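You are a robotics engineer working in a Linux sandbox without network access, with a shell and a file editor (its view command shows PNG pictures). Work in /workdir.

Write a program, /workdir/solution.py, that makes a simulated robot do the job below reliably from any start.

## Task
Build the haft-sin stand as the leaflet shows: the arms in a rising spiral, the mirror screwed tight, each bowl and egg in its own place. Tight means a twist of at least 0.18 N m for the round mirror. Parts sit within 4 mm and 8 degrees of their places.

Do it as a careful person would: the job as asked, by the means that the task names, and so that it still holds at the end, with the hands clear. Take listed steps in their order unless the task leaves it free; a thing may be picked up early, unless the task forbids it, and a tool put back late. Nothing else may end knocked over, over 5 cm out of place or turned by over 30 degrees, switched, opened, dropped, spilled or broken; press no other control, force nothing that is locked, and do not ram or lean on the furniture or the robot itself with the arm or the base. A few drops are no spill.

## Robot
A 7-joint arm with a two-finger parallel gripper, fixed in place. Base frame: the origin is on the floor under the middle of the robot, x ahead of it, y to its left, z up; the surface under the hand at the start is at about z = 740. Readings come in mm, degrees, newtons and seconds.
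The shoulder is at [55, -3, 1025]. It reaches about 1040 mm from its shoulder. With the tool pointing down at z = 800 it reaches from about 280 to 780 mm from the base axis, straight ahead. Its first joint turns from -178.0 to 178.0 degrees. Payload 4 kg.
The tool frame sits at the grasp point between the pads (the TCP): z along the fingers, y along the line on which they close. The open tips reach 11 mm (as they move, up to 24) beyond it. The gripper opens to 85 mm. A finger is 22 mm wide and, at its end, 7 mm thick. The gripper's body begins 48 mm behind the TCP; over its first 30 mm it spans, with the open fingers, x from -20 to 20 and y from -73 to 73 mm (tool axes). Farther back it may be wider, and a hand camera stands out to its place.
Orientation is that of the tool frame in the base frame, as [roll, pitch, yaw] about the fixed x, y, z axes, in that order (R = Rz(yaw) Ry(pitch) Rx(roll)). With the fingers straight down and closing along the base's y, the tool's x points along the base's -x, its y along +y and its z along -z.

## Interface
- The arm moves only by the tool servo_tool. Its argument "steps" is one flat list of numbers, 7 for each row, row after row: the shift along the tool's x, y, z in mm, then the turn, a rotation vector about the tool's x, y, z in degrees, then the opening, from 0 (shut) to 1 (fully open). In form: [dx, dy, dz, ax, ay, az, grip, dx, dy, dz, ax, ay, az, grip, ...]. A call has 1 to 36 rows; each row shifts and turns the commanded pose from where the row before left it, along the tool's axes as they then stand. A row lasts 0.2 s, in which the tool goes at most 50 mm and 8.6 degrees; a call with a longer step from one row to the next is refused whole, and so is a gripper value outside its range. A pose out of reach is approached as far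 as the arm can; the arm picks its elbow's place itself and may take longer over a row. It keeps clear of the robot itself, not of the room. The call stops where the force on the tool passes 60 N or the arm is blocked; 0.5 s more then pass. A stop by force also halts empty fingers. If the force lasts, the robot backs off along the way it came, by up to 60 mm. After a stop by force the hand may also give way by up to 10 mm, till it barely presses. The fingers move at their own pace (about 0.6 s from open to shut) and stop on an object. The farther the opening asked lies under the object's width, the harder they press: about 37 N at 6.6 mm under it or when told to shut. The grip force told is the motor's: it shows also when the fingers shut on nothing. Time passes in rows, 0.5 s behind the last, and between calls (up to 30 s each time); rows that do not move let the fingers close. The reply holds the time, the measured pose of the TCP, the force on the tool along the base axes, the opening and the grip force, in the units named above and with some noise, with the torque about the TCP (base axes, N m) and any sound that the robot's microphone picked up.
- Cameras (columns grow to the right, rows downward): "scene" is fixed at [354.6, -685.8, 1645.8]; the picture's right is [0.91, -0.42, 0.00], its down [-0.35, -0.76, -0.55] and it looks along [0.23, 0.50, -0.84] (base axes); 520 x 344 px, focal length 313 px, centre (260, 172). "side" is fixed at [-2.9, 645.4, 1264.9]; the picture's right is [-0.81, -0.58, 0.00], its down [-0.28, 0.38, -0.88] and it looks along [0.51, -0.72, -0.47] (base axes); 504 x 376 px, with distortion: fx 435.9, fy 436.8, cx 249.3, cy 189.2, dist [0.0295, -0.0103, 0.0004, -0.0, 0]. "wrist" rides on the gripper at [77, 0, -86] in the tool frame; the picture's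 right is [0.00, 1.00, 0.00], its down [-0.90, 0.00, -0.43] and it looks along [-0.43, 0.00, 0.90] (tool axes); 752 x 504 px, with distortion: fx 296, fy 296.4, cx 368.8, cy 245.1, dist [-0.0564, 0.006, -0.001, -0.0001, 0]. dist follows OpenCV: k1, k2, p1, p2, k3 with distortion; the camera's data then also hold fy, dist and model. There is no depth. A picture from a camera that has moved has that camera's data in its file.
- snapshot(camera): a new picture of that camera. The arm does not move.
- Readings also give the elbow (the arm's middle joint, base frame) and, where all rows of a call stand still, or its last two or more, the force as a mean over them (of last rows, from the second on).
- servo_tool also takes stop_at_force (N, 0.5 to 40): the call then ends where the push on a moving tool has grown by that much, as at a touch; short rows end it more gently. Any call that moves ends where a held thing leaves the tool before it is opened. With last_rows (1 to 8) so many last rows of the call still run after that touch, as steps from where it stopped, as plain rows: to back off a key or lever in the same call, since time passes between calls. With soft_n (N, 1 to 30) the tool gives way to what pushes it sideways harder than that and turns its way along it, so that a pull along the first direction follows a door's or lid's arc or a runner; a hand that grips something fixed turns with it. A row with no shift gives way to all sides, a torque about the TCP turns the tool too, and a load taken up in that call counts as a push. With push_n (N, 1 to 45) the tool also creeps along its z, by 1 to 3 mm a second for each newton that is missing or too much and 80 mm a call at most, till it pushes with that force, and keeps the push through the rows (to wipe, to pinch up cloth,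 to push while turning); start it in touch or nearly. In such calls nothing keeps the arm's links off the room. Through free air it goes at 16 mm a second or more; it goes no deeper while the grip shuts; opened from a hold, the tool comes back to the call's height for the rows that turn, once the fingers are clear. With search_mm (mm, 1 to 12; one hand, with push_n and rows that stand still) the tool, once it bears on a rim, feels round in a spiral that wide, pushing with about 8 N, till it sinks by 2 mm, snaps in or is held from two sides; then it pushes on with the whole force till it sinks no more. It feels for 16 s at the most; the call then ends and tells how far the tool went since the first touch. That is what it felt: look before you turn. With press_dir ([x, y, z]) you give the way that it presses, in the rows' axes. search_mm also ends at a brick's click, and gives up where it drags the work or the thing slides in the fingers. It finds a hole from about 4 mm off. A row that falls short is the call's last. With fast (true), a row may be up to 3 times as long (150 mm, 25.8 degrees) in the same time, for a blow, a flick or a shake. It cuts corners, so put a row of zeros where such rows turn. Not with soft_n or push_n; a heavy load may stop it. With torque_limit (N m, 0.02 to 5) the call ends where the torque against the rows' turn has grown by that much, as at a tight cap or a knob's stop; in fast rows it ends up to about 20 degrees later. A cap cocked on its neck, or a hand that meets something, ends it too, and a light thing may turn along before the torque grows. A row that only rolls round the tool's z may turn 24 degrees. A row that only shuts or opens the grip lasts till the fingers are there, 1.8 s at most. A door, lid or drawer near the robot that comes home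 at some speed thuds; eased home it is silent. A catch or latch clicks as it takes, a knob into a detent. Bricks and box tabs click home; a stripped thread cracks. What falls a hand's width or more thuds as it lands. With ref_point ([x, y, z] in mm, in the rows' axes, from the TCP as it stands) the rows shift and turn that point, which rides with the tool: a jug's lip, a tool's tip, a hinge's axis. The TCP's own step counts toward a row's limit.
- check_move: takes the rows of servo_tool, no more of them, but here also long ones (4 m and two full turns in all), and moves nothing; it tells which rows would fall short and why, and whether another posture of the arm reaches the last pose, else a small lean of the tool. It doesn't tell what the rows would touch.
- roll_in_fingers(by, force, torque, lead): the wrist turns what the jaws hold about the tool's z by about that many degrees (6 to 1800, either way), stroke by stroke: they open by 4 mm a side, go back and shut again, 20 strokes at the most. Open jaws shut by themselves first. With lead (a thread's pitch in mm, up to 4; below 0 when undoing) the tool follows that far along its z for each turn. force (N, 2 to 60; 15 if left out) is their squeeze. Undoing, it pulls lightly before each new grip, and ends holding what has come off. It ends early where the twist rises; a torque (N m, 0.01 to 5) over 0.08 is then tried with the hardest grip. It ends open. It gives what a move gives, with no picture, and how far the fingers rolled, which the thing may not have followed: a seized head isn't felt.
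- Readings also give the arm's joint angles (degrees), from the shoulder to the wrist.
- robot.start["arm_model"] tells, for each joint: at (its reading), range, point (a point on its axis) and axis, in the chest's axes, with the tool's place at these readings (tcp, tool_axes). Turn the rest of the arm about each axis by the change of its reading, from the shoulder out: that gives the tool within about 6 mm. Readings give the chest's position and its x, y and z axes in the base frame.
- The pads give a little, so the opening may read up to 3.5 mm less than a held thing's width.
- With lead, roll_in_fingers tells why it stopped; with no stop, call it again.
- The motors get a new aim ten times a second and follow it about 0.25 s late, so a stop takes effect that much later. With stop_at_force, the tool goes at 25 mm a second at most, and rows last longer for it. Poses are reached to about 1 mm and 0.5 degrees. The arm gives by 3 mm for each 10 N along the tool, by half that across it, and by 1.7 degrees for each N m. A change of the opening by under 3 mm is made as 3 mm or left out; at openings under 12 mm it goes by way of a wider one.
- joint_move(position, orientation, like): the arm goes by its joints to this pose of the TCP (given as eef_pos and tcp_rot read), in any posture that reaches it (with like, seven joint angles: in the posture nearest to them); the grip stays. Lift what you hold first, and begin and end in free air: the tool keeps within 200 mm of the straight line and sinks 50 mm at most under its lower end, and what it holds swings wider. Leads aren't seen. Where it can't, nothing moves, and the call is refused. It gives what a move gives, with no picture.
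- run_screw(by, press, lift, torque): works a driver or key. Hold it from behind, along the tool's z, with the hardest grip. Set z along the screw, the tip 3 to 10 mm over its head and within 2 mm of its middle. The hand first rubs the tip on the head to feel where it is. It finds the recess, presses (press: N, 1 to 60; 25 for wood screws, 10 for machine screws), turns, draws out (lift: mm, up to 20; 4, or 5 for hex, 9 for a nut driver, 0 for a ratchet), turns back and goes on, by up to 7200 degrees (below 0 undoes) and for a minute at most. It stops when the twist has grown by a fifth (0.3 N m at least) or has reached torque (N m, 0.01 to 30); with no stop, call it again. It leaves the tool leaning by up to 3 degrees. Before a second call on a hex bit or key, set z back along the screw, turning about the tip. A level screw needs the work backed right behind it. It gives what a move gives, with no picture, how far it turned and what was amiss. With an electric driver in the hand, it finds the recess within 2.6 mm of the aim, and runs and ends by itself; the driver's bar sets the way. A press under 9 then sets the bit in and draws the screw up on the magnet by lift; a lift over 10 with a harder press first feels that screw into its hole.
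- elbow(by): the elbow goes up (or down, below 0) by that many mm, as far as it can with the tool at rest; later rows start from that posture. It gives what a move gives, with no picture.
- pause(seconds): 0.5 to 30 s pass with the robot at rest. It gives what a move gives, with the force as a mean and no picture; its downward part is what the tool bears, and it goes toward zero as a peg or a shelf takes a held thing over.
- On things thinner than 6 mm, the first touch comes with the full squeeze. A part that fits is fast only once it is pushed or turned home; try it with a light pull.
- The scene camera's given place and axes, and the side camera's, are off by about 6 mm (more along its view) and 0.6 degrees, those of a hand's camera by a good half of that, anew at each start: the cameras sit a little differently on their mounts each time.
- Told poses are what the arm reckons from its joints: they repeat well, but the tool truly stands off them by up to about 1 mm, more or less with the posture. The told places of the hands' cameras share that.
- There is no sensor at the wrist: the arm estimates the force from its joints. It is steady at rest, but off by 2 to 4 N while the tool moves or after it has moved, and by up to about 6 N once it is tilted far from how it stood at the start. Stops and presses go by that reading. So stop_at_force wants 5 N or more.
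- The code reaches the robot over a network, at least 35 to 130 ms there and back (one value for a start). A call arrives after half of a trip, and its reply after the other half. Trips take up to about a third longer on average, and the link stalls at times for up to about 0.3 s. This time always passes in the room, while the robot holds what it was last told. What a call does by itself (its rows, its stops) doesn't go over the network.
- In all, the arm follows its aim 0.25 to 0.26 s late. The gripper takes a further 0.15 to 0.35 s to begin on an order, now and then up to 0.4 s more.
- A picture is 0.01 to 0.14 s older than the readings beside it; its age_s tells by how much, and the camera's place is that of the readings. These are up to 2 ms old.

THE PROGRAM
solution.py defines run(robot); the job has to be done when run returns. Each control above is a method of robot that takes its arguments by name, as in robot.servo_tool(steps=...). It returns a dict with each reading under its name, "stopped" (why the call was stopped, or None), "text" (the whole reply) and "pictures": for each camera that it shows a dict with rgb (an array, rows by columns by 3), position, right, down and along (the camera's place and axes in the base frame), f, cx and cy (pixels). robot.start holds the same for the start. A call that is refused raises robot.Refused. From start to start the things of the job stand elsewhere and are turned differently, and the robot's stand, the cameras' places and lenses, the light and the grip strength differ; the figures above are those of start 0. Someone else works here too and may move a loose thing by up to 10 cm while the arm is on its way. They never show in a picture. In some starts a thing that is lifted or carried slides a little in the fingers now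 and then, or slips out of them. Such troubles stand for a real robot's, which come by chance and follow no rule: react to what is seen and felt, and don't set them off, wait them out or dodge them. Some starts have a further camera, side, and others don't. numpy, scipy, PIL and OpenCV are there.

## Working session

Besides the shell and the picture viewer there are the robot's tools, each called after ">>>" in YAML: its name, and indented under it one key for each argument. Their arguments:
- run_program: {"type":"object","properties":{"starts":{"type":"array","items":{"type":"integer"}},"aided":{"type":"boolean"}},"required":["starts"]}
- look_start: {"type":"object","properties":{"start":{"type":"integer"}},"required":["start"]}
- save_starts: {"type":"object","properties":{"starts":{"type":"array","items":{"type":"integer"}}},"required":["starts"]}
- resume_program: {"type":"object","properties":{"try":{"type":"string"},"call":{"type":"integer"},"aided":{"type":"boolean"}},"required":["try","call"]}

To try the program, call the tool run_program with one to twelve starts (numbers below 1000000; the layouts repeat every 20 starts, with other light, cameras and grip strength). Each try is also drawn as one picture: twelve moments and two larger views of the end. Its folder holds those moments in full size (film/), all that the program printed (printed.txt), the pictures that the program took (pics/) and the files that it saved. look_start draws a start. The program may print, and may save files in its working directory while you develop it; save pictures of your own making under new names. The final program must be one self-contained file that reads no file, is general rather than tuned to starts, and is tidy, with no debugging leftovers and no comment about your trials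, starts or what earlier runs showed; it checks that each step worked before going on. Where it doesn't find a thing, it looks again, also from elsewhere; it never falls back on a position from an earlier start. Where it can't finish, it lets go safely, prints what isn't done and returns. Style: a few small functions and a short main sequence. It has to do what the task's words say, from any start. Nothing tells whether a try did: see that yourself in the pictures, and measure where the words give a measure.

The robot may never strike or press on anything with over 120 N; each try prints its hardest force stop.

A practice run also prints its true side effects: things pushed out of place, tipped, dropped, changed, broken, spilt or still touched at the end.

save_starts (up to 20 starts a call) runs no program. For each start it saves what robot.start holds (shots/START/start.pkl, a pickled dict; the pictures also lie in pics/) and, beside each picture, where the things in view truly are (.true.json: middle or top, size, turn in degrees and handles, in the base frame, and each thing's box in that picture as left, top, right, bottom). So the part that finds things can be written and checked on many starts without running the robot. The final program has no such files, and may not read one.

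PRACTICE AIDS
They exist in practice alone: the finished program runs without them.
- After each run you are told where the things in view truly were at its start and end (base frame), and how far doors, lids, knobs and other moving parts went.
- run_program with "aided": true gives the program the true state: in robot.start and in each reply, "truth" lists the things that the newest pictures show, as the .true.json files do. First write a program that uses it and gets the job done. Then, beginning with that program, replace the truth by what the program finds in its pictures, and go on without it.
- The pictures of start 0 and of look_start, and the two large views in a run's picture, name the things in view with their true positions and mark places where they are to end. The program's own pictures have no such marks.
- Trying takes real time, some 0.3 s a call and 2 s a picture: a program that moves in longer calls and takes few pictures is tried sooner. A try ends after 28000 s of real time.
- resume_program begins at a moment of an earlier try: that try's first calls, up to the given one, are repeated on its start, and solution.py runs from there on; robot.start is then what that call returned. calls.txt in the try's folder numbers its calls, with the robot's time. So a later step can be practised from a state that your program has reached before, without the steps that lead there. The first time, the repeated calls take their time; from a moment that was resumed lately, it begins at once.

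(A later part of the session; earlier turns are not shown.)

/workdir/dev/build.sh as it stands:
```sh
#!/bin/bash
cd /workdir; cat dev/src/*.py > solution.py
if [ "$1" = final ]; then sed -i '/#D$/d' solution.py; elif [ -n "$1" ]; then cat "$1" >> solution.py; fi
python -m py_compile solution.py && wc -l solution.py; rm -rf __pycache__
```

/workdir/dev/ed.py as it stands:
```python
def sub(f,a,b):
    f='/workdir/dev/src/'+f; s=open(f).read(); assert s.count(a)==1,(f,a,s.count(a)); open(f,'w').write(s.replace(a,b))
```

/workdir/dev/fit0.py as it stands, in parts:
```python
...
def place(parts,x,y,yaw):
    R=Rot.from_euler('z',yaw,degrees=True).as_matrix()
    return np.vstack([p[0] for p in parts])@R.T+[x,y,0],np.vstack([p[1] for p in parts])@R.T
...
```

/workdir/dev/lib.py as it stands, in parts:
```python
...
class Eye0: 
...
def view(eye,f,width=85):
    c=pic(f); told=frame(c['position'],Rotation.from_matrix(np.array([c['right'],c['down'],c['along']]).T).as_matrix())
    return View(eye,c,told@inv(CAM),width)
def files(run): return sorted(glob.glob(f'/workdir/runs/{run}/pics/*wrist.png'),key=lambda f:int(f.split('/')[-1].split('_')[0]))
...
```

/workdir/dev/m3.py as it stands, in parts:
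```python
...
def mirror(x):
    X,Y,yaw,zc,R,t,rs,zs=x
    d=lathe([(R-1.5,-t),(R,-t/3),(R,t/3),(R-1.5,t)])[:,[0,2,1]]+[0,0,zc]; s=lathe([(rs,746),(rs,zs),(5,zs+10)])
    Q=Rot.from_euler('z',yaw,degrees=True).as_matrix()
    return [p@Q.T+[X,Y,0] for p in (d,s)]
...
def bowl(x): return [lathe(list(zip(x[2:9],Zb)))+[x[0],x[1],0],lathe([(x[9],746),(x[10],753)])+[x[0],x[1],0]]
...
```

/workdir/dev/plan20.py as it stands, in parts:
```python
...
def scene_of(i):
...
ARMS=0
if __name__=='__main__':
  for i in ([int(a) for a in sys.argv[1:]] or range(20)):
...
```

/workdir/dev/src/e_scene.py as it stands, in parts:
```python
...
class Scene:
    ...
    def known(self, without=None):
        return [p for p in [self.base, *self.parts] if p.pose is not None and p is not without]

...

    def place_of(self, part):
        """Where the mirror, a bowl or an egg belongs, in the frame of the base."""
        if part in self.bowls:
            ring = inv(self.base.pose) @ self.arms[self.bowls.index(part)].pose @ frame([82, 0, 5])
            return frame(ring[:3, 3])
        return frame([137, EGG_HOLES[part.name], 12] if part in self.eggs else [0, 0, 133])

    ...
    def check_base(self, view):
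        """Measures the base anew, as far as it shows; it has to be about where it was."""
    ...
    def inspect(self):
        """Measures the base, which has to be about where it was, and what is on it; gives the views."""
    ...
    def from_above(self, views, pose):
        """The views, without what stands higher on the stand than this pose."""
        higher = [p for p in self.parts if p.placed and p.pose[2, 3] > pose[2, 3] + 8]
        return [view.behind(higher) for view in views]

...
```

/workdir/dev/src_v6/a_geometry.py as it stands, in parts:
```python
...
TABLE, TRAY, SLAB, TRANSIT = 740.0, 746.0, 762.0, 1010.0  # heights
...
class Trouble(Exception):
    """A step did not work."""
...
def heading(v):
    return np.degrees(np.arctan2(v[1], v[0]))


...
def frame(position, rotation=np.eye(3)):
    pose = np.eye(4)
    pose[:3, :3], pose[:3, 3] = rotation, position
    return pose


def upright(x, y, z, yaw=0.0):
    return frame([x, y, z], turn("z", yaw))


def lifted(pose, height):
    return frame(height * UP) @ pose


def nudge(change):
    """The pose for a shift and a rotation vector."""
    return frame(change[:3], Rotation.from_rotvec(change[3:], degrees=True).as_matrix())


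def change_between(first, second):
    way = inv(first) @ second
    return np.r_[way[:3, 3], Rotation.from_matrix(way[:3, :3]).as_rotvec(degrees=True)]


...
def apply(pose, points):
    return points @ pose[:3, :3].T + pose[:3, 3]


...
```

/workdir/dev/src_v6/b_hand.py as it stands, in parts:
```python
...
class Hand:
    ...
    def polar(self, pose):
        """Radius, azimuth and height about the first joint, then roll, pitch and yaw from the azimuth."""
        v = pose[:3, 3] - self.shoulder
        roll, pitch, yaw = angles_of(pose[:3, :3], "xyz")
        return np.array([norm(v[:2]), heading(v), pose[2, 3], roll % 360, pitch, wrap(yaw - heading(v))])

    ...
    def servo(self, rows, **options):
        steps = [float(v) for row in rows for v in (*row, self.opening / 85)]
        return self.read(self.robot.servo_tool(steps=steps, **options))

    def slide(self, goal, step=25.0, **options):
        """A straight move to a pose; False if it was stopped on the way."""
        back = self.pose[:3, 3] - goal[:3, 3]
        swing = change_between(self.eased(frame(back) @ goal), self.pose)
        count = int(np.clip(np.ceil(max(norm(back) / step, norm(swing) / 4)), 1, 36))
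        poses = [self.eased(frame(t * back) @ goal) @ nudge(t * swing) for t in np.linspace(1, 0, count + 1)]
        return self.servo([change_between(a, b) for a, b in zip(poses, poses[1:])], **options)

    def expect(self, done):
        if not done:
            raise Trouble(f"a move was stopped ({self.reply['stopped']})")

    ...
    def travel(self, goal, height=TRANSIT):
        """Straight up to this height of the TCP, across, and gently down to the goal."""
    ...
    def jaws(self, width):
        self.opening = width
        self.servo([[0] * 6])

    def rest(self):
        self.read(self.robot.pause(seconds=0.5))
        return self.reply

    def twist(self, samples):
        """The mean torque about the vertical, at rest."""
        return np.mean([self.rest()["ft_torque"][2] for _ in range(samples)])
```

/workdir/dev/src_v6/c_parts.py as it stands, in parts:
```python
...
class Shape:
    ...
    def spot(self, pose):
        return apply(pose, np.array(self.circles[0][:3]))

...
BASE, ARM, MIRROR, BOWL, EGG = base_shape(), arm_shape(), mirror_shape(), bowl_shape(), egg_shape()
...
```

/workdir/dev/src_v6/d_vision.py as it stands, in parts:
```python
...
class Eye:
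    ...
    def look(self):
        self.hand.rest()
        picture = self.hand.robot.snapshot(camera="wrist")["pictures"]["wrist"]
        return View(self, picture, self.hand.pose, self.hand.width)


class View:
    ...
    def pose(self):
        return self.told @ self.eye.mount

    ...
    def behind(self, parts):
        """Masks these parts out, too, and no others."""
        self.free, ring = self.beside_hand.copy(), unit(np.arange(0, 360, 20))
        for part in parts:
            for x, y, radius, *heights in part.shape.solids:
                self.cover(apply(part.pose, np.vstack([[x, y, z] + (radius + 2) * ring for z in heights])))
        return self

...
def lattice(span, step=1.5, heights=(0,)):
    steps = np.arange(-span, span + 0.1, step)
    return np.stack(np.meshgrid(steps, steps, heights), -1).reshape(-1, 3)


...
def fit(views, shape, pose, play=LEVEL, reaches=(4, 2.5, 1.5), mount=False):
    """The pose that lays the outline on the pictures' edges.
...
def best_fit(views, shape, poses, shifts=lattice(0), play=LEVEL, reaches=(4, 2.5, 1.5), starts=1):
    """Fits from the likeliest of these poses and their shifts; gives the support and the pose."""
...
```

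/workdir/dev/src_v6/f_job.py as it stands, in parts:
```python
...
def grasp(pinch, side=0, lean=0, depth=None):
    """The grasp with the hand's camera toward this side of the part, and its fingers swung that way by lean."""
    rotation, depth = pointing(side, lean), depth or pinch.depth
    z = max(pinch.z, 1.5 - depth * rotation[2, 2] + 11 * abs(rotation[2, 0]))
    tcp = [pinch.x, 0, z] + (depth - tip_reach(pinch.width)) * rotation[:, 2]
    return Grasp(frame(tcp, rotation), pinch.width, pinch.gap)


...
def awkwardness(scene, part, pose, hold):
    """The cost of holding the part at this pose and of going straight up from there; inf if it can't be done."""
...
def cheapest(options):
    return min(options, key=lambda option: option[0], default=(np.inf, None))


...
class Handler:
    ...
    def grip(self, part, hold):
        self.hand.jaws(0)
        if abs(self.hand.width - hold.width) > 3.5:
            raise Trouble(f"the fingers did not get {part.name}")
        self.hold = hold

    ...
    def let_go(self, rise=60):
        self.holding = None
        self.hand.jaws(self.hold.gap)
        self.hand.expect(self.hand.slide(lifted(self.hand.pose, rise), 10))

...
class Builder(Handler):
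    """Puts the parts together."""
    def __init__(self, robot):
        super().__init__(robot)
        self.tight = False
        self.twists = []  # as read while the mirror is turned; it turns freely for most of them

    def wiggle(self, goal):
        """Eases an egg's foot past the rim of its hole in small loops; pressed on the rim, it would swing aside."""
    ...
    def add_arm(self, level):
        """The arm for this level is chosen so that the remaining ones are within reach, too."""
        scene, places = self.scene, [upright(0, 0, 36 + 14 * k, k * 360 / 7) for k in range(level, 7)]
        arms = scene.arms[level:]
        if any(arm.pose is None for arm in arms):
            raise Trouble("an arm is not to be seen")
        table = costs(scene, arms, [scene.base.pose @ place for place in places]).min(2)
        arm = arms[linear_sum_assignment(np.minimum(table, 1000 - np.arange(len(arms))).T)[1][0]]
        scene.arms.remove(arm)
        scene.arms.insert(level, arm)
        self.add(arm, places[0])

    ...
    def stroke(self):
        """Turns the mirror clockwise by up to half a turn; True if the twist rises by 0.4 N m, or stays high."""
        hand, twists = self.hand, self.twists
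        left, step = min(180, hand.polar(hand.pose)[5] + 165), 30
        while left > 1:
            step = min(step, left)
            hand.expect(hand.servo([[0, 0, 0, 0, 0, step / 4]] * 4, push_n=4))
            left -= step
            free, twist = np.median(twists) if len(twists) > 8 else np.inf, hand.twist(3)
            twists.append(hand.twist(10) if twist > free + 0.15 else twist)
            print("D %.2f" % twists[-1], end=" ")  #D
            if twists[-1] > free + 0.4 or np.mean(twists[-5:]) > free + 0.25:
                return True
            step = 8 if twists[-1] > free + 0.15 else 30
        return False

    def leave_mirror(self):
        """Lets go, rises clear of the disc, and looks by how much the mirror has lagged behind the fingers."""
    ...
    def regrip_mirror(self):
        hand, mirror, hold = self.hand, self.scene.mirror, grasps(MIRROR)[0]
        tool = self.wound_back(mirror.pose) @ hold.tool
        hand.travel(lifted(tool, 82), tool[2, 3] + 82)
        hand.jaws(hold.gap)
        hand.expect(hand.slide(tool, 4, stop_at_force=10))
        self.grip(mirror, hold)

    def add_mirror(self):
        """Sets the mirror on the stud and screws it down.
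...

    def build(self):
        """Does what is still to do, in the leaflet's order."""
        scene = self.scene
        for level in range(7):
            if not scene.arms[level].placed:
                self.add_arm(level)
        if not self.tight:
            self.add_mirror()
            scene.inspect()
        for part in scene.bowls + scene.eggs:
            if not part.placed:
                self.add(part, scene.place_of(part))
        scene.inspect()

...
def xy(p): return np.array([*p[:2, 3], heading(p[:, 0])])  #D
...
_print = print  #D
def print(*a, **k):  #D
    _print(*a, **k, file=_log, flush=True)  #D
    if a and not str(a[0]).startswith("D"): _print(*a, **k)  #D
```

```bash
cd /workdir/runs/055_start115; awk '$4=="snapshot"{printf "%d:%s@%s ", ++n,$1,$2}' calls.txt | fold -w 220; echo; ls ../ | tail -70 | tr '\n' ' '; grep -l "D   mirror" ../04*/log.txt ../03*/log.txt 2>/dev/null | tail -12
```

```text
1:8@16.3 2:11@20.0 3:14@23.4 4:17@26.9 5:20@30.4 6:23@33.9 7:26@37.3 8:29@40.8 9:32@44.2 10:35@47.9 11:38@51.4 12:41@54.9 13:46@90.6 14:53@102.5 15:61@118.6 16:70@139.3 17:78@154.4 18:85@167.1 19:90@176.2 20:100@234.5 21
:104@239.9 22:107@244.3 23:127@272.8 24:132@282.9 25:139@308.3 26:150@342.2 27:154@347.6 28:157@352.1 29:178@386.2 30:183@396.3 31:190@419.1 32:203@460.1 33:207@465.4 34:210@469.9 35:231@503.3 36:236@513.5 37:243@533.7 3
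8:254@567.3 39:258@572.5 40:261@577.5 41:276@593.7 42:281@603.8 43:287@620.7 44:294@640.3 45:298@645.3 46:301@649.5 47:322@687.7 48:327@697.8 49:333@711.6 50:346@750.3 51:350@755.7 52:353@760.1 53:369@780.3 54:374@790.4 
55:379@800.8 56:388@823.6 57:392@828.8 58:395@833.0 59:408@848.2 60:413@858.2 61:418@866.1 62:425@882.1 63:429@887.3 64:432@891.7 65:448@910.9 66:479@950.9 67:515@1006.4 68:566@1078.4 69:602@1134.2 70:638@1190.2 71:674@1
246.1 72:710@1301.6 73:746@1357.4 74:836@1471.8 75:843@1484.6 76:849@1495.6 77:853@1501.2 78:859@1512.6 79:868@1545.2 80:872@1550.2 81:875@1554.5 82:890@1578.2 83:897@1590.1 84:906@1623.4 85:910@1628.4 86:913@1632.8 87:9
24@1651.2 88:931@1663.4 89:942@1705.9 90:946@1710.8 91:949@1715.1 92:968@1754.9 93:975@1767.6 94:987@1811.3 95:991@1816.3 96:994@1820.7 97:1008@1841.3 98:1016@1854.9 99:1023@1877.0 100:1033@1901.1 101:1036@1904.6 102:103
9@1908.0 103:1042@1911.5 104:1045@1915.2 105:1048@1918.6 106:1051@1922.1 107:1054@1925.7 108:1057@1929.3 109:1060@1932.9 110:1063@1936.4 111:1066@1939.8 112:1073@1952.7 113:1079@1963.7 114:1083@1969.5 115:1089@1980.9 116
:1097@2008.3 117:1104@2024.5 118:1111@2040.6 119:1117@2071.0 120:1121@2075.8 121:1124@2080.3 122:1147@2120.4 123:1154@2133.3 124:1161@2157.4 125:1165@2162.5 126:1168@2167.0 127:1185@2192.7 128:1192@2205.4 129:1199@2226.8
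 130:1203@2231.7 131:1206@2235.9 132:1220@2255.1 133:1227@2267.8 134:1234@2290.6 135:1238@2296.2 136:1241@2300.4 137:1256@2321.4 138:1266@2346.8 139:1275@2386.6 140:1279@2391.8 141:1282@2396.1 142:1301@2421.5 143:1311@24
47.3 144:1318@2476.5 145:1322@2481.7 146:1325@2485.9 147:1349@2524.6 148:1359@2550.6 149:1369@2590.0 150:1373@2595.2 151:1376@2599.4 152:1394@2627.7 153:1404@2653.4 154:1408@2664.7 155:1414@2675.7 156:1418@2681.4 157:142
4@2692.9 
035_start5 035_start9 036_start16 036_start5 036_start9 037_start36 037_start37 037_start38 037_start39 038_start61 038_start62 038_start63 038_start65 038_start66 038_start67 038_start68 038_start70 039_start61 040_start63 041_start63 042_start62 043_start80 043_start81 043_start82 043_start83 043_start84 043_start85 043_start86 043_start87 043_start88 043_start89 044_start82 045_start84 046_start84 047_start84 048_start90 048_start91 048_start92 048_start93 048_start94 048_start95 048_start96 048_start97 048_start98 048_start99 049_start96 050_start96 051_start96 052_start100 052_start101 052_start102 052_start103 052_start104 052_start105 052_start106 052_start107 052_start108 052_start109 053_start102 054_start103 055_start110 055_start111 055_start112 055_start113 055_start114 055_start115 055_start116 055_start117 055_start118 055_start119 ../036_start9/log.txt
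../037_start36/log.txt
../037_start37/log.txt
../037_start38/log.txt
../037_start39/log.txt
../038_start62/log.txt
../038_start63/log.txt
../038_start65/log.txt
../038_start66/log.txt
../038_start67/log.txt
../038_start68/log.txt
../038_start70/log.txt
```

```bash
cd /workdir/dev; cat > w40.py <<'E'
from plan20 import *
from multiprocessing import Pool
import io, contextlib
def one(spec):
    run,idx=spec.split(':'); idx=eval(idx)
    layout=int(run.split('start')[1])%20
    b=scene_of(layout); sc=b.scene; eye=Eye0(); fs=files(run); near=[view(eye,f) for f in fs[13:20]]
    s,B=best_fit(near,BASE,[sc.base.pose],lattice(6),reaches=(8,6,4,2.5,1.5))
    B=fit(near,BASE,B,reaches=(8,6,4,2.5,1.5,1.5),mount=True); B0=B; lines=[run]
    for p in sc.parts[8:]: p.pose=None
    for i in idx:
        vs=[view(eye,fs[j],48) for j in (i if isinstance(i,tuple) else [i])]
        sc.base.pose=B
        for k,a in enumerate(sc.arms): a.pose=B@upright(0,0,36+14*k,k*360/7); a.placed=True
        sc.mirror.pose=None
        s,B=best_fit([v.behind(sc.known()) for v in vs],BASE,[B],lattice(1.5),play=(2,2,0,0,0,2)); sc.base.pose=B; out=[]
        for k,a in enumerate(sc.arms): a.pose=B@upright(0,0,36+14*k,k*360/7)
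        for a in sc.arms:
            t,p=best_fit(sc.from_above(vs,a.pose),ARM,[a.pose@upright(0,0,0,d) for d in range(-5,6)],play=(.5,.5,0,0,0,4))
            ring=(inv(a.pose)@p@frame([82,0,0]))[:3,3]; out.append('%5.1f'%ring[1] if t>.3 else '    ?')
        lines.append('  %-18s base %.2f %5.1f | ring sideways mm '%(i,s,change_between(B0,B)[5])+' '.join(out))
    return '\n'.join(lines)
if __name__=='__main__':
    for r in Pool(2).imap(one,sys.argv[1:]): print(r,flush=True)
E
export OMP_NUM_THREADS=1; for s in 110 117 118 116; do awk '$4=="snapshot"{n++; if(n>=60&&n<=80) printf "%d@%d ", n,$2}' ../runs/055_start$s/calls.txt; echo; done
python w40.py "055_start115:[61,*range(66,75),(75,76,77,78)]" "055_start110:[61,*range(66,75),(75,76,77,78)]" "055_start117:[61,*range(66,75),(75,76,77,78)]" "055_start116:[61,*range(66,75),(75,76,77,78)]"
```

```text
60@815 61@823 62@840 63@845 64@849 65@868 66@907 67@960 68@1014 69@1082 70@1136 71@1189 72@1242 73@1296 74@1387 75@1396 76@1406 77@1411 78@1420 79@1447 80@1452 
60@869 61@877 62@905 63@910 64@914 65@936 66@977 67@1035 68@1094 69@1153 70@1211 71@1269 72@1328 73@1386 74@1463 75@1486 76@1498 77@1504 78@1516 79@1540 80@1545 
60@775 61@782 62@809 63@829 64@832 65@836 66@839 67@843 68@846 69@850 70@853 71@857 72@860 73@863 74@867 75@877 76@887 77@892 78@901 79@941 80@956 
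60@880 61@889 62@918 63@923 64@927 65@950 66@999 67@1059 68@1118 69@1178 70@1237 71@1297 72@1357 73@1434 74@1556 75@1583 76@1597 77@1603 78@1618 79@1638 80@1644 
055_start115
  61                 base 0.88   0.0 | ring sideways mm   0.8   1.0     ?     ?   1.0   1.3  -0.0
  66                 base 0.75   0.0 | ring sideways mm   0.7   1.0   0.9   0.4   0.4  -1.4  -3.1
  67                 base 0.74   0.0 | ring sideways mm   0.6   1.0   0.8   0.1   0.4  -1.4  -3.3
  68                 base 0.74  -0.0 | ring sideways mm   0.9   1.0   1.0   0.0   0.4  -1.5  -2.6
  69                 base 0.75   0.0 | ring sideways mm   0.8   0.9   0.7  -0.2   0.6  -1.1  -2.3
  70                 base 0.76   0.0 | ring sideways mm   0.7   0.9   0.8  -0.3  -0.0  -1.7  -2.6
  71                 base 0.75  -0.0 | ring sideways mm   0.6   0.8   0.6  -0.5  -0.6  -2.0  -2.6
  72                 base 0.74  -0.1 | ring sideways mm   0.8   0.7   0.5  -0.6  -0.9  -1.8  -1.9
  73                 base 0.77  -0.1 | ring sideways mm   0.4   0.2  -0.1  -1.4  -1.8  -2.7  -2.3
  74                 base 0.76  -0.2 | ring sideways mm  -0.2  -0.5  -0.9  -2.3  -3.4  -4.7  -4.8
  (75, 76, 77, 78)   base 0.85  -0.3 | ring sideways mm  -0.0  -0.4  -1.0  -2.2  -3.1  -4.6  -4.7
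055_start110
  61                 base 0.88   0.0 | ring sideways mm   0.6   0.7     ?     ?   0.5   1.5  -0.1
  66                 base 0.77   0.0 | ring sideways mm   0.6   0.6   0.0  -0.0   0.6  -1.2  -1.9
  67                 base 0.77  -0.0 | ring sideways mm   0.5   0.4   0.4   0.5   0.8  -1.1  -2.3
  68                 base 0.76  -0.0 | ring sideways mm   0.4   0.4   0.4   0.2   0.3  -1.2  -2.5
  69                 base 0.77  -0.0 | ring sideways mm   0.4   0.4   0.4  -0.0   0.5  -1.2  -2.4
  70                 base 0.78  -0.0 | ring sideways mm   0.4   0.3   0.1  -0.3   0.0  -1.4  -2.6
  71                 base 0.75  -0.0 | ring sideways mm   0.4   0.2   0.1  -0.4  -0.5  -1.8  -2.6
  72                 base 0.77  -0.1 | ring sideways mm   0.5   0.0  -0.0  -0.5  -0.7  -1.5  -2.0
  73                 base 0.76  -0.1 | ring sideways mm  -0.0  -0.3  -0.6  -1.2  -1.4  -2.1  -1.8
  74                 base 0.77  -0.1 | ring sideways mm  -0.2  -0.7  -1.0  -1.8  -2.7  -3.7  -3.5
  (75, 76, 77, 78)   base 0.87  -0.2 | ring sideways mm  -0.3  -0.6  -1.0  -1.5  -2.3  -3.4  -3.6
055_start117
  61                 base 0.89   0.0 | ring sideways mm   0.2   0.3     ?     ?   1.5   0.8   0.4
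  66                 base 0.88  -0.0 | ring sideways mm   0.2   0.3   0.3   0.5   0.9   0.9   1.5
  67                 base 0.88  -0.0 | ring sideways mm   0.2   0.3   0.4   0.6   0.7   0.7   0.8
  68                 base 0.88  -0.0 | ring sideways mm   0.1   0.3   0.3   0.3   0.5   0.7  -0.0
  69                 base 0.88   0.0 | ring sideways mm   0.2   0.4   0.4   0.4   0.8   0.7  -1.1
  70                 base 0.87   0.0 | ring sideways mm   0.1   0.2   0.3   0.2   0.1   0.0  -2.0
  71                 base 0.87   0.0 | ring sideways mm   0.1   0.2   0.1  -0.1  -0.4  -0.5  -2.1
  72                 base 0.87   0.1 | ring sideways mm   0.0   0.1  -0.1  -0.3  -0.6  -1.1  -1.9
  73                 base 0.88   0.1 | ring sideways mm  -0.1  -0.1  -0.3  -0.6  -1.0  -1.7  -1.8
  74                 base 0.84  -1.5 | ring sideways mm  -0.6  -0.6  -0.9  -1.4  -1.8  -2.9  -3.1
  (75, 76, 77, 78)   base 0.87  -1.5 | ring sideways mm  -0.4  -0.7  -1.1  -1.5  -1.8  -2.7  -2.8
055_start116
  61                 base 0.89   0.0 | ring sideways mm   1.0   1.0     ?     ?   0.8   1.7   0.4
  66                 base 0.87   0.0 | ring sideways mm   1.2   1.3   1.2   0.3  -0.3   1.0   1.8
  67                 base 0.85   0.0 | ring sideways mm   1.2   1.3   1.1   0.4  -0.4   0.9   0.9
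  68                 base 0.86   0.0 | ring sideways mm   1.3   1.2   1.0   0.3  -0.3   0.9   0.3
  69                 base 0.86   0.0 | ring sideways mm   1.2   1.3   1.2   0.3  -0.2   0.7  -0.9
  70                 base 0.86   0.0 | ring sideways mm   1.2   1.3   1.2   0.1  -0.3   0.2  -1.4
  71                 base 0.85   0.0 | ring sideways mm   1.1   1.2   1.0  -0.1  -0.4  -0.1  -1.1
  72                 base 0.86   0.0 | ring sideways mm   1.0   1.2   1.0  -0.1  -0.5  -0.4  -0.7
  73                 base 0.86   0.1 | ring sideways mm   0.9   0.9   0.6  -0.6  -1.0  -1.1  -0.7
  74                 base 0.79  -3.0 | ring sideways mm   0.2  -0.1  -0.7  -2.3  -3.2  -4.0  -3.8
  (75, 76, 77, 78)   base 0.86  -3.0 | ring sideways mm   0.5  -0.1  -0.8  -2.3  -3.2  -3.6  -3.4
```

```bash
cd /workdir/dev; cp -r src src_v7; cat > w41.py <<'E'
# state after the mirror, for a resumed experiment
from plan20 import *
out={}
for run,idx in [a.split(':') for a in sys.argv[1:]]:
    idx=eval(idx); layout=int(run.split('start')[1])%20
    b=scene_of(layout); sc=b.scene; eye=Eye0(); fs=files(run); near=[view(eye,f) for f in fs[13:20]]
    s,B=best_fit(near,BASE,[sc.base.pose],lattice(6),reaches=(8,6,4,2.5,1.5))
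    B=fit(near,BASE,B,reaches=(8,6,4,2.5,1.5,1.5),mount=True)
    vs=[view(eye,fs[j],48) for j in idx]; sc.base.pose=B
    s,B=best_fit(vs,BASE,[B@upright(0,0,0,a) for a in range(-6,3)],lattice(4.5))
    out[layout]=(change_between(np.eye(4),eye.mount).round(3).tolist(),[*B[:2,3].round(2).tolist(),round(float(heading(B[:,0])),2)],[p.pose[:2,3].round(1).tolist() for p in sc.bowls+sc.eggs])
print('STATE =',out)
E
OMP_NUM_THREADS=1 python w41.py "055_start115:(75,76,77,78)" "055_start116:(75,76,77,78)" | grep STATE > state27.py; cut -c1-400 state27.py
awk '$4=="snapshot"{n++; if(n==78) print}' ../runs/055_start116/calls.txt
grep -h -B1 "D   mirror" ../runs/038_start6[25]/log.txt | cut -c1-330 | tail -24
python - <<'E'
from ed import sub
sub('e_scene.py','''    def place_of(self, part):
''','''    def slot(self, level):
        """Where the arm of this level belongs, in the frame of the base."""
        return upright(0, 0, 36 + 14 * level, level * 360 / 7)

    def place_of(self, part):
''')
sub('f_job.py','''[upright(0, 0, 36 + 14 * k, k * 360 / 7) for k in range(level, 7)]''','''[self.scene.slot(k) for k in range(level, 7)]''')
E
cat state27.py > exp27.py; cat >> exp27.py <<'E'
def setup(robot):
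    b = Builder(robot); sc = b.scene
    mount, base, loose = min(STATE.values(), key=lambda s: norm(np.array(s[1][:2]) - b.hand.pose[:2, 3] - [10, 10]))
    mount, base, loose = STATE[WHICH]
    sc.eye.mount, sc.eye.calibrated, sc.surveyed, b.tight, b.hand.opening = nudge(np.array(mount)), True, True, True, 48
    B = sc.base.pose = upright(base[0], base[1], TABLE, base[2])
    for k, a in enumerate(sc.arms): a.pose, a.placed = B @ sc.slot(k), True
    sc.mirror.pose, sc.mirror.placed = B @ upright(0, 0, 134, 90), True
    for p, q in zip(sc.bowls + sc.eggs, loose): p.pose = upright(*q, TRAY)
    return b
def report(b, tag):
    sc = b.scene; views = sc.inspect(); B = sc.base.pose; goal = B @ upright(0, 0, 134)
    s, m = best_fit([v.behind([]) for v in views], MIRROR, [goal @ upright(0, 0, 0, y) for y in range(0, 180, 3)], play=(1, 1, 1, 0, 0, 10))
    sc.mirror.pose = m
    rings = np.array([(inv(B @ sc.slot(k)) @ a.pose @ frame([82, 0, 0]))[:2, 3] - [82, 0] for k, a in enumerate(sc.arms)])
    _print(tag, "base", xy(B), "mirror %.2f %.1f z %.1f" % (s, (heading(m[:, 0]) - heading(B[:, 0])) % 180, m[2, 3]), "side", rings[:, 1], "out", rings[:, 0])
def push(b, level, extra=0):
    sc, hand = b.scene, b.hand; arm, place = sc.arms[level], sc.base.pose @ sc.slot(level) @ frame([0, extra, 0])
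    holds = [grasp(replace(ARM.pinches[1], gap=64), side, lean) for side in (0, 180) for lean in range(-30, 31, 10)]
    cost, hold = cheapest((awkwardness(sc, arm, place, h), h) for h in holds)
    hand.jaws(hold.gap); hand.travel(lifted(place @ hold.tool, 30))
    hand.expect(hand.slide(place @ hold.tool, 4, stop_at_force=10)); f0 = np.array(hand.rest()["ft_force"])
    hand.jaws(0); r = hand.rest(); hand.rest()
    _print("push", level, round(cost, 1), hand.width, (np.array(r["ft_force"]) - f0) @ place[:3, :3], (inv(place @ hold.tool) @ hand.pose)[:3, 3])
    b.hold = hold; b.let_go()
def probe(b):
    hand = b.hand; b.regrip_mirror(); out = [hand.twist(12)]
    for _ in range(8):
        hand.servo([[0, 0, 0, 0, 0, 1.5]] * 2); out.append(hand.twist(12))
    _print("twist per 3 deg", np.round(np.array(out) * 100)); _print("lag", b.leave_mirror())
WHICH = 15
def run(robot):
    b = setup(robot); report(b, "before")
    push(b, 6); report(b, "after ")
    probe(b); report(b, "probed")
E
./build.sh dev/exp27.py
```

```text
STATE = {15: ([-0.394, -0.699, -1.411, -0.213, 0.023, -0.148], [458.68, 460.31, -139.31], [[598.0, 157.0], [609.0, 280.0], [475.0, 166.0], [721.0, 148.0], [654.0, 91.0], [665.0, 214.0], [542.0, 223.0], [535.8, -19.2], [454.4, 77.7], [494.9, 29.4], [413.3, 126.7]]), 16: ([-1.027, 0.27, -1.123, 0.256, 0.163, -0.065], [471.18, 540.28, -128.3], [[624.0, 189.0], [626.0, 312.0], [501.0, 188.0], [748.0, 
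899 1618.1 s snapshot
D sprouts 2; samanu 4; senjed 2; garlic 0; apple 3; sumac 3; coins 11;
D -0.05 D 0.01 D -0.03 D -0.01 D 0.03 D -0.03 D   mirror 0.58 [0.  0.  0.6] z, lag, facing [877.2  -0.1  78.3]
D -0.12 D -0.06 D -0.01 D 0.00 D -0.02 D 0.03 D   mirror 0.51 [0.2 0.1 0.8] z, lag, facing [876.5  -0.3  78.5]
D -0.12 D -0.10 D -0.01 D -0.01 D -0.05 D 0.09 D   mirror 0.53 [0.2 0.  0.3] z, lag, facing [876.3  -0.6  77.7]
D 0.02 D -0.13 D -0.05 D 0.00 D -0.05 D -0.05 D   mirror 0.55 [0.3 0.2 0.7] z, lag, facing [875.7   1.3  78.7]
D -0.08 D -0.07 D -0.05 D -0.12 D -0.13 D -0.06 D   mirror 0.52 [ 0.3 -0.1  0.5] z, lag, facing [874.9  -0.2  78.7]
D -0.06 D -0.05 D -0.18 D -0.11 D -0.05 D -0.03 D   mirror 0.55 [ 0.4 -0.2  1.2] z, lag, facing [873.9   2.4  80.7]
D -0.21 D -0.05 D -0.02 D -0.15 D -0.12 D -0.03 D   mirror 0.55 [ 0.3 -0.3  1.5] z, lag, facing [873.2   1.5  82.2]
D -0.05 D -0.08 D -0.06 D -0.14 D -0.03 D -0.17 D   mirror 0.55 [ 0.3 -0.3  1.1] z, lag, facing [872.7  -1.1  81.4]
D -0.17 D -0.08 D -0.01 D 0.46 D   mirror 0.6 [ 0.6 -0.2  1. ] z, lag, facing [873.1  31.8  -6.1]
--
D sprouts 2; samanu 4; senjed 2; garlic 4; apple 3; sumac 3; coins 4;
D 0.06 D -0.02 D -0.03 D 0.03 D 0.08 D -0.01 D   mirror 0.55 [ 0.1 -0.3 -0. ] z, lag, facing [876.8   0.1  77.7]
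D -0.12 D 0.17 D 0.02 D -0.08 D 0.00 D -0.05 D   mirror 0.58 [ 0.1 -0.  -0. ] z, lag, facing [877.1   0.3  78.2]
D -0.05 D 0.04 D 0.16 D 0.03 D -0.04 D -0.03 D 0.06 D   mirror 0.53 [-0.   0.1  0.4] z, lag, facing [876.2  -0.8  77.4]
D 0.06 D 0.06 D 0.17 D 0.21 D 0.04 D -0.04 D 0.12 D -0.02 D   mirror 0.57 [-0.1 -0.2 -0.4] z, lag, facing [875.9   0.7  78.2]
D 0.01 D 0.06 D 0.13 D -0.12 D 0.06 D -0.03 D   mirror 0.57 [ 0.1  0.  -0. ] z, lag, facing [875.9  -1.   77.1]
D 0.09 D -0.01 D 0.02 D 0.03 D -0.06 D 0.04 D   mirror 0.55 [-0.1  0.  -1. ] z, lag, facing [876.    0.7  78. ]
D -0.07 D 0.07 D 0.10 D 0.01 D 0.10 D 0.18 D   mirror 0.56 [ 0.3  0.  -0.2] z, lag, facing [875.7  -0.4  77.3]
D 0.11 D 0.06 D -0.12 D 0.06 D -0.04 D 0.21 D   mirror 0.55 [ 0.1 -0.  -1.5] z, lag, facing [875.7   0.9  78.1]
D -0.02 D 0.07 D 0.11 D 0.40 D 0.54 D   mirror 0.53 [ 0.3 -2.3 -2.4] z, lag, facing [876.4  34.4 -14.8]
1445 solution.py
```

>>> resume_program:
  try: "055_start115"
  call: 859
  aided: false

```text
start 115: the program ran to its end; ended at 1817 s after 208 calls; force stops 0; side effects: none; picture: runs/056_start115/film.png
truly, at the start (base frame, mm): marble base middle [421.0, 427.0, 814.0], turned -49.0 degrees; ring arm middle [82.0, 552.0, 753.0], turned -128.0 degrees; ring arm middle [130.0, 510.0, 753.0], turned 52.0 degrees; ring arm middle [181.0, 473.0, 753.0], turned -128.0 degrees; ring arm middle [31.0, 589.0, 753.0], turned 52.0 degrees; ring arm middle [134.0, 719.0, 753.0], turned -128.0 degrees; ring arm middle [182.0, 678.0, 753.0], turned 52.0 degrees; ring arm middle [233.0, 641.0, 753.0], turned -128.0 degrees; small bowl of garlic middle [721.0, 148.0, 776.0], turned -50.0 degrees; small bowl of wheat sprouts middle [598.0, 157.0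, 774.0], turned -50.0 degrees; small bowl of samanu pudding middle [609.0, 280.0, 762.0], turned -50.0 degrees; small bowl of senjed berries middle [475.0, 166.0, 766.0], turned -50.0 degrees; small bowl of apple middle [654.0, 91.0, 776.0], turned -50.0 degrees; small bowl of sumac middle [665.0, 214.0, 766.0], turned -50.0 degrees; small bowl of coins middle [542.0, 223.0, 764.0], turned -50.0 degrees; red painted egg middle [497.0, 29.0, 773.0], turned -50.0 degrees
truly, at the end (base frame, mm): marble base middle [422.0, 427.0, 814.0], turned -50.0 degrees; ring arm middle [441.0, 498.0, 853.0], turned 115.0 degrees; ring arm middle [502.0, 469.0, 825.0], turned 13.0 degrees; ring arm middle [417.0, 469.0, 867.0], turned 167.0 degrees; ring arm middle [426.0, 431.0, 783.0], turned -140.0 degrees; ring arm middle [494.0, 433.0, 811.0], turned -37.0 degrees; ring arm middle [478.0, 499.0, 839.0], turned 64.0 degrees; ring arm middle [461.0, 416.0, 797.0], turned -88.0 degrees; small bowl of garlic middle [721.0, 148.0, 776.0], turned -50.0 degrees; small bowl of wheat sprouts middle [598.0, 157.0, 774.0], turned -50.0 degrees; small bowl of samanu pudding middle [609.0, 280.0, 762.0], turned -50.0 degrees; small bowl of senjed berries middle [475.0, 166.0, 766.0], turned -50.0 degrees; small bowl of apple middle [654.0, 91.0, 776.0], turned -50.0 degrees; small bowl of sumac middle [665.0, 214.0, 766.0], turned -50.0 degrees; small bowl of coins middle [542.0, 223.0, 764.0], turned -50.0 degrees; red painted egg middle [497.0, 29.0, 773.0], turned -50.0 degrees
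before base [ 458.9  460.  -139.4] mirror 0.60 63.1 z 874.5 side [-0.2 -0.5 -1.1 -2.9 -3.5 -4.1 -3.3] out [-0.2 -0.3 -0.1  0.2 -0.  -0.3 -0.3]
push 6 4.4 46.8 [ 0.  -2.3  0.8] [-0.4  2.  -0.9]
after  base [ 458.8  459.9 -139.4] mirror 0.58 63.4 z 874.2 side [-0.2 -0.4 -0.7 -2.4 -2.9 -3.4 -2.6] out [-0.3 -0.3 -0.1  0.3  0.1 -0.3 -0.3]
twist per 3 deg [  1.   8.   1. -17.  -9.   7.   9.   2.  -9.]
lag 24.567936911456353
probed base [ 458.8  460.  -139.4] mirror 0.59 63.7 z 874.5 side [-0.2 -0.3 -0.6 -2.3 -2.8 -3.2 -2.4] out [-0.3 -0.3 -0.1  0.2  0.  -0.3 -0.3]
```

```bash
cd /workdir/dev; cat >> exp27.py <<'E'
def swing(b, level, to):
    sc, hand = b.scene, b.hand; arm, place = sc.arms[level], sc.base.pose @ sc.slot(level)
    holds = [grasp(replace(ARM.pinches[1], gap=64), side, lean) for side in (0, 180) for lean in range(-30, 31, 10)]
    cost, hold = cheapest((awkwardness(sc, arm, place, h), h) for h in holds)
    hand.jaws(hold.gap); hand.travel(lifted(arm.pose @ hold.tool, 30))
    hand.expect(hand.slide(arm.pose @ hold.tool, 4, stop_at_force=10)); hand.jaws(0); f0 = np.array(hand.rest()["ft_force"])
    goal = place @ upright(0, 0, 0, to) @ hold.tool
    for _ in range(2):
        ok = hand.slide(goal, 0.4, stop_at_force=15); r = hand.rest()
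        _print("swing", level, to, ok, hand.width, (np.array(r["ft_force"]) - f0) @ place[:3, :3], (hand.pose[:3, 3] - goal[:3, 3]) @ place[:3, :3])
    b.hold = hold; b.let_go()
def run(robot):
    b = setup(robot); report(b, "before")
    swing(b, 6, 0); report(b, "after ")
    swing(b, 6, 1.5); report(b, "after ")
    swing(b, 5, 1); report(b, "after ")
    hand = b.hand; b.regrip_mirror(); out = [hand.twist(12)]
    hand.servo([[0, 0, 0, 0, 0, 6]] * 4); out.append(hand.twist(12))
    for _ in range(6):
        hand.servo([[0, 0, 0, 0, 0, 1.5]] * 2); out.append(hand.twist(12))
    _print("twist at 0, 24, +3..", np.round(np.array(out) * 100)); _print("lag", b.leave_mirror()); report(b, "probed")
E
./build.sh dev/exp27.py
```

```text
1466 solution.py
```

>>> resume_program:
  try: "055_start115"
  call: 859
  aided: false

```text
start 115: the program ran to its end; ended at 1956 s after 271 calls; force stops 0; side effects: none; picture: runs/057_start115/film.png
truly, at the start (base frame, mm): marble base middle [421.0, 427.0, 814.0], turned -49.0 degrees; ring arm middle [82.0, 552.0, 753.0], turned -128.0 degrees; ring arm middle [130.0, 510.0, 753.0], turned 52.0 degrees; ring arm middle [181.0, 473.0, 753.0], turned -128.0 degrees; ring arm middle [31.0, 589.0, 753.0], turned 52.0 degrees; ring arm middle [134.0, 719.0, 753.0], turned -128.0 degrees; ring arm middle [182.0, 678.0, 753.0], turned 52.0 degrees; ring arm middle [233.0, 641.0, 753.0], turned -128.0 degrees; small bowl of garlic middle [721.0, 148.0, 776.0], turned -50.0 degrees; small bowl of wheat sprouts middle [598.0, 157.0, 774.0], turned -50.0 degrees; small bowl of samanu pudding middle [609.0, 280.0, 762.0], turned -50.0 degrees; small bowl of senjed berries middle [475.0, 166.0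, 766.0], turned -50.0 degrees; small bowl of apple middle [654.0, 91.0, 776.0], turned -50.0 degrees; small bowl of sumac middle [665.0, 214.0, 766.0], turned -50.0 degrees; small bowl of coins middle [542.0, 223.0, 764.0], turned -50.0 degrees; red painted egg middle [497.0, 29.0, 773.0], turned -50.0 degrees
truly, at the end (base frame, mm): marble base middle [420.0, 427.0, 814.0], turned -50.0 degrees; ring arm middle [439.0, 498.0, 853.0], turned 117.0 degrees; ring arm middle [501.0, 469.0, 825.0], turned 14.0 degrees; ring arm middle [416.0, 467.0, 867.0], turned 169.0 degrees; ring arm middle [425.0, 431.0, 783.0], turned -140.0 degrees; ring arm middle [494.0, 433.0, 811.0], turned -37.0 degrees; ring arm middle [477.0, 499.0, 839.0], turned 66.0 degrees; ring arm middle [460.0, 415.0, 797.0], turned -89.0 degrees; small bowl of garlic middle [721.0, 148.0, 776.0], turned -50.0 degrees; small bowl of wheat sprouts middle [598.0, 157.0, 774.0], turned -50.0 degrees; small bowl of samanu pudding middle [609.0, 280.0, 762.0], turned -50.0 degrees; small bowl of senjed berries middle [475.0, 166.0, 766.0], turned -50.0 degrees; small bowl of apple middle [654.0, 91.0, 776.0], turned -50.0 degrees; small bowl of sumac middle [665.0, 214.0, 766.0], turned -50.0 degrees; small bowl of coins middle [542.0, 223.0, 764.0], turned -50.0 degrees; red painted egg middle [497.0, 29.0, 773.0], turned -50.0 degrees
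before base [ 458.8  460.  -139.4] mirror 0.59 63.3 z 874.1 side [-0.2 -0.6 -1.1 -2.9 -3.5 -4.1 -3.3] out [-0.3 -0.3 -0.1  0.2 -0.  -0.4 -0.4]
swing 6 0 True 46.8 [-0.6 -5.6  0. ] [-0.3 -1.7 -0.6]
swing 6 0 True 46.8 [-2.  -7.  -0.8] [-0.5 -0.9 -0.5]
after  base [ 458.9  460.  -139.4] mirror 0.59 64.4 z 873.9 side [-0.2 -0.5 -0.4 -1.8 -2.  -2.3 -1.4] out [-0.2 -0.3 -0.1  0.2  0.  -0.3 -0.3]
swing 6 1.5 True 46.8 [-1.9 -3.5  1. ] [-0.4 -1.4  0.6]
swing 6 1.5 True 46.8 [-1.8 -4.   2.2] [-0.4 -0.9  0.7]
after  base [ 458.8  460.1 -139.4] mirror 0.59 65.4 z 874.3 side [-0.  -0.3  0.1 -0.9 -0.5 -0.2  0.8] out [-0.3 -0.3 -0.1  0.2 -0.  -0.3 -0.2]
swing 5 1 True 46.8 [ 2.2 -1.7 -0.3] [ 0.6 -0.4  0.4]
swing 5 1 True 46.8 [ 3.9 -3.5  0.9] [0.6 0.2 0.3]
after  base [ 458.9  460.  -139.4] mirror 0.60 65.8 z 874.1 side [0.4 0.7 1.1 0.4 1.  1.5 2.5] out [-0.2 -0.3 -0.1  0.2 -0.1 -0.4 -0.4]
twist at 0, 24, +3.. [ -7. -11.   8.  -5.  37.  79.  75.  82.]
lag 34.955798904633646
probed base [ 458.1  459.8 -140.1] mirror 0.61 60.8 z 874.0 side [ 0.1  0.4  0.7 -0.2  0.2  0.4  1.2] out [-0.3 -0.3 -0.1  0.3  0.  -0.3 -0.3]
```

```bash
cd /workdir/dev; python - <<'E'
from ed import sub
sub('f_job.py','''        self.twists = []  # as read while the mirror is turned; it turns freely for most of them
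''','''        self.twists = []  # as read while the mirror is turned; it turns freely for most of them
        self.swings = 0   # how often the arms were turned back
''')
sub('f_job.py','''        left, step = min(180, hand.polar(hand.pose)[5] + 165), 30
''','''        left, step, rises = min(180, hand.polar(hand.pose)[5] + 165), 30, [0] * 4
''')
sub('f_job.py','''            if twists[-1] > free + 0.4 or np.mean(twists[-5:]) > free + 0.25:
                return True
            step = 8 if twists[-1] > free + 0.15 else 30
''','''            rises.append(twists[-1] - free)
            if rises[-1] > 0.4 or np.mean(rises[-5:]) > 0.25:
                return True
            step = 4 if self.swings else 8 if rises[-1] > 0.15 else 30
''')
sub('f_job.py','''    def build(self):
''','''    def dragged(self):
        """Whether the mirror has dragged a ring out of line, while that can still be put right."""
        scene = self.scene
        aside = [apply(inv(scene.base.pose @ scene.slot(k)), ARM.spot(arm.pose))[1] for k, arm in enumerate(scene.arms)]
        print("D aside", np.array(aside), self.swings)  #D
        return min(aside) < -1.5 and self.swings < 3 and not any(bowl.placed for bowl in scene.bowls)

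    def swing_back(self):
        """Turns the top arm back by its ring. The arms below follow, and so does the mirror, which loosens it."""
        hand, scene, arm = self.hand, self.scene, self.scene.arms[-1]
        self.swings += 1
        holds = [grasp(ARM.pinches[1], side, lean) for side, lean in product((0, 180), range(-30, 31, 10))]
        cost, hold = cheapest((awkwardness(scene, arm, arm.pose, hold), hold) for hold in holds)
        if np.isinf(cost):
            raise Trouble("there is no way to grasp the top ring")
        hand.jaws(hold.gap)
        hand.travel(lifted(arm.pose @ hold.tool, 50))
        scene.check_base(self.look())
        hand.expect(hand.slide(arm.pose @ hold.tool, 4, stop_at_force=10))
        self.tight = False
        self.grip(arm, hold)
        beyond = scene.base.pose @ scene.slot(6) @ upright(0, 0, 0, 2)  # as the hand gives, and the mirror drags again
        for _ in range(2):
            hand.slide(beyond @ hold.tool, 0.4, stop_at_force=15)
        self.let_go()

    def build(self):
''')
sub('f_job.py','''        if not self.tight:
            self.add_mirror()
            scene.inspect()
''','''        while not self.tight or self.dragged():
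            if self.tight:
                self.swing_back()
            else:
                self.add_mirror()
            scene.inspect()
''')
sub('f_job.py','''[self.scene.slot(k) for k in range(level, 7)]''','''[self.scene.slot(k) for k in range(level, 7)]''')
E
cat state27.py > exp28.py; sed -n '/^def setup/,/^def push/p' exp27.py | head -n -1 >> exp28.py; cat >> exp28.py <<'E'
WHICH = 15
def run(robot):
    b = setup(robot); report(b, "before"); b.twists = [b.hand.twist(3) for _ in range(12)] * 4 + [0.3, 0.4, 0.5, 0.8]
    b.add = lambda *a: None
    _swing, _add = b.swing_back, b.add_mirror
    b.swing_back = lambda: (_swing(), report(b, "swung "))
    b.add_mirror = lambda: (_add(), report(b, "tight "))
    b.build()
E
./build.sh; cat > w42.py <<'E'
from plan20 import *
for i in range(20):
    b=scene_of(i); sc=b.scene; B=sc.base.pose; out=[]
    for k,a in enumerate(sc.arms): a.pose=B@sc.slot(k); a.placed=True
    arm=sc.arms[-1]
    for y in range(0,180,30):
        sc.mirror.pose=B@upright(0,0,134,y); sc.mirror.placed=True
        holds=[grasp(ARM.pinches[1], side, lean) for side, lean in product((0, 180), range(-30, 31, 10))]
        c,k=cheapest((awkwardness(sc,arm,arm.pose,h),k) for k,h in enumerate(holds)); out.append('%.0f/%d'%(c,k))
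    print(i,' '.join(out),end=' | ')
E
OMP_NUM_THREADS=1 python w42.py; ./build.sh dev/exp28.py
```

```text
1440 solution.py
0 4/3 4/3 4/3 4/3 4/3 4/3 | 1 4/3 4/3 4/3 4/3 4/3 4/3 | 2 4/3 4/3 4/3 4/3 4/3 4/3 | 3 4/3 4/3 4/3 4/3 4/3 4/3 | 4 4/3 4/3 4/3 4/3 4/3 4/3 | 5 4/3 4/3 4/3 4/3 4/3 4/3 | 6 4/3 4/3 4/3 4/3 4/3 4/3 | 7 4/3 4/3 4/3 4/3 4/3 4/3 | 8 4/3 4/3 4/3 4/3 4/3 4/3 | 9 4/3 4/3 4/3 4/3 4/3 4/3 | 10 4/3 4/3 4/3 4/3 4/3 4/3 | 11 4/3 4/3 4/3 4/3 4/3 4/3 | 12 4/3 4/3 4/3 4/3 4/3 4/3 | 13 4/3 4/3 4/3 4/3 4/3 4/3 | 14 4/3 4/3 4/3 4/3 4/3 4/3 | 15 4/3 4/3 4/3 4/3 4/3 4/3 | 16 4/3 4/3 4/3 4/3 4/3 4/3 | 17 4/3 4/3 4/3 4/3 4/3 4/3 | 18 4/3 4/3 4/3 4/3 4/3 4/3 | 19 4/3 4/3 4/3 4/3 4/3 4/3 | 1465 solution.py
```

>>> resume_program:
  try: "055_start115"
  call: 859
  aided: false

```text
start 115: the program ran to its end; ended at 1895 s after 216 calls; force stops 0; side effects: none; picture: runs/058_start115/film.png
truly, at the start (base frame, mm): marble base middle [421.0, 427.0, 814.0], turned -49.0 degrees; ring arm middle [82.0, 552.0, 753.0], turned -128.0 degrees; ring arm middle [130.0, 510.0, 753.0], turned 52.0 degrees; ring arm middle [181.0, 473.0, 753.0], turned -128.0 degrees; ring arm middle [31.0, 589.0, 753.0], turned 52.0 degrees; ring arm middle [134.0, 719.0, 753.0], turned -128.0 degrees; ring arm middle [182.0, 678.0, 753.0], turned 52.0 degrees; ring arm middle [233.0, 641.0, 753.0], turned -128.0 degrees; small bowl of garlic middle [721.0, 148.0, 776.0], turned -50.0 degrees; small bowl of wheat sprouts middle [598.0, 157.0, 774.0], turned -50.0 degrees; small bowl of samanu pudding middle [609.0, 280.0, 762.0], turned -50.0 degrees; small bowl of senjed berries middle [475.0, 166.0, 766.0], turned -50.0 degrees; small bowl of apple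 middle [654.0, 91.0, 776.0], turned -50.0 degrees; small bowl of sumac middle [665.0, 214.0, 766.0], turned -50.0 degrees; small bowl of coins middle [542.0, 223.0, 764.0], turned -50.0 degrees; red painted egg middle [497.0, 29.0, 773.0], turned -50.0 degrees
truly, at the end (base frame, mm): marble base middle [422.0, 427.0, 814.0], turned -50.0 degrees; ring arm middle [439.0, 498.0, 853.0], turned 118.0 degrees; ring arm middle [502.0, 470.0, 825.0], turned 14.0 degrees; ring arm middle [417.0, 467.0, 867.0], turned 170.0 degrees; ring arm middle [426.0, 431.0, 783.0], turned -140.0 degrees; ring arm middle [495.0, 433.0, 811.0], turned -37.0 degrees; ring arm middle [477.0, 499.0, 839.0], turned 66.0 degrees; ring arm middle [461.0, 416.0, 797.0], turned -88.0 degrees; small bowl of garlic middle [721.0, 148.0, 776.0], turned -50.0 degrees; small bowl of wheat sprouts middle [598.0, 157.0, 774.0], turned -50.0 degrees; small bowl of samanu pudding middle [609.0, 280.0, 762.0], turned -50.0 degrees; small bowl of senjed berries middle [475.0, 166.0, 766.0], turned -50.0 degrees; small bowl of apple middle [654.0, 91.0, 776.0], turned -50.0 degrees; small bowl of sumac middle [665.0, 214.0, 766.0], turned -50.0 degrees; small bowl of coins middle [542.0, 223.0, 764.0], turned -50.0 degrees; red painted egg middle [497.0, 29.0, 773.0], turned -50.0 degrees
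before base [ 458.9  460.  -139.4] mirror 0.58 63.0 z 874.0 side [-0.3 -0.6 -1.1 -2.9 -3.5 -4.  -3.3] out [-0.3 -0.3 -0.2  0.1 -0.1 -0.4 -0.3]
swung  base [ 458.8  460.  -139.4] mirror 0.61 66.2 z 874.3 side [-0.  -0.3  0.4 -0.6 -0.2  0.2  1.6] out [-0.3 -0.2 -0.1  0.2 -0.  -0.3 -0.2]
tight  base [ 458.7  459.8 -139.4] mirror 0.58 64.9 z 874.8 side [-0.1 -0.3  0.3 -0.8 -0.4 -0.1  1.3] out [-0.3 -0.3 -0.1  0.2 -0.  -0.3 -0.3]
```

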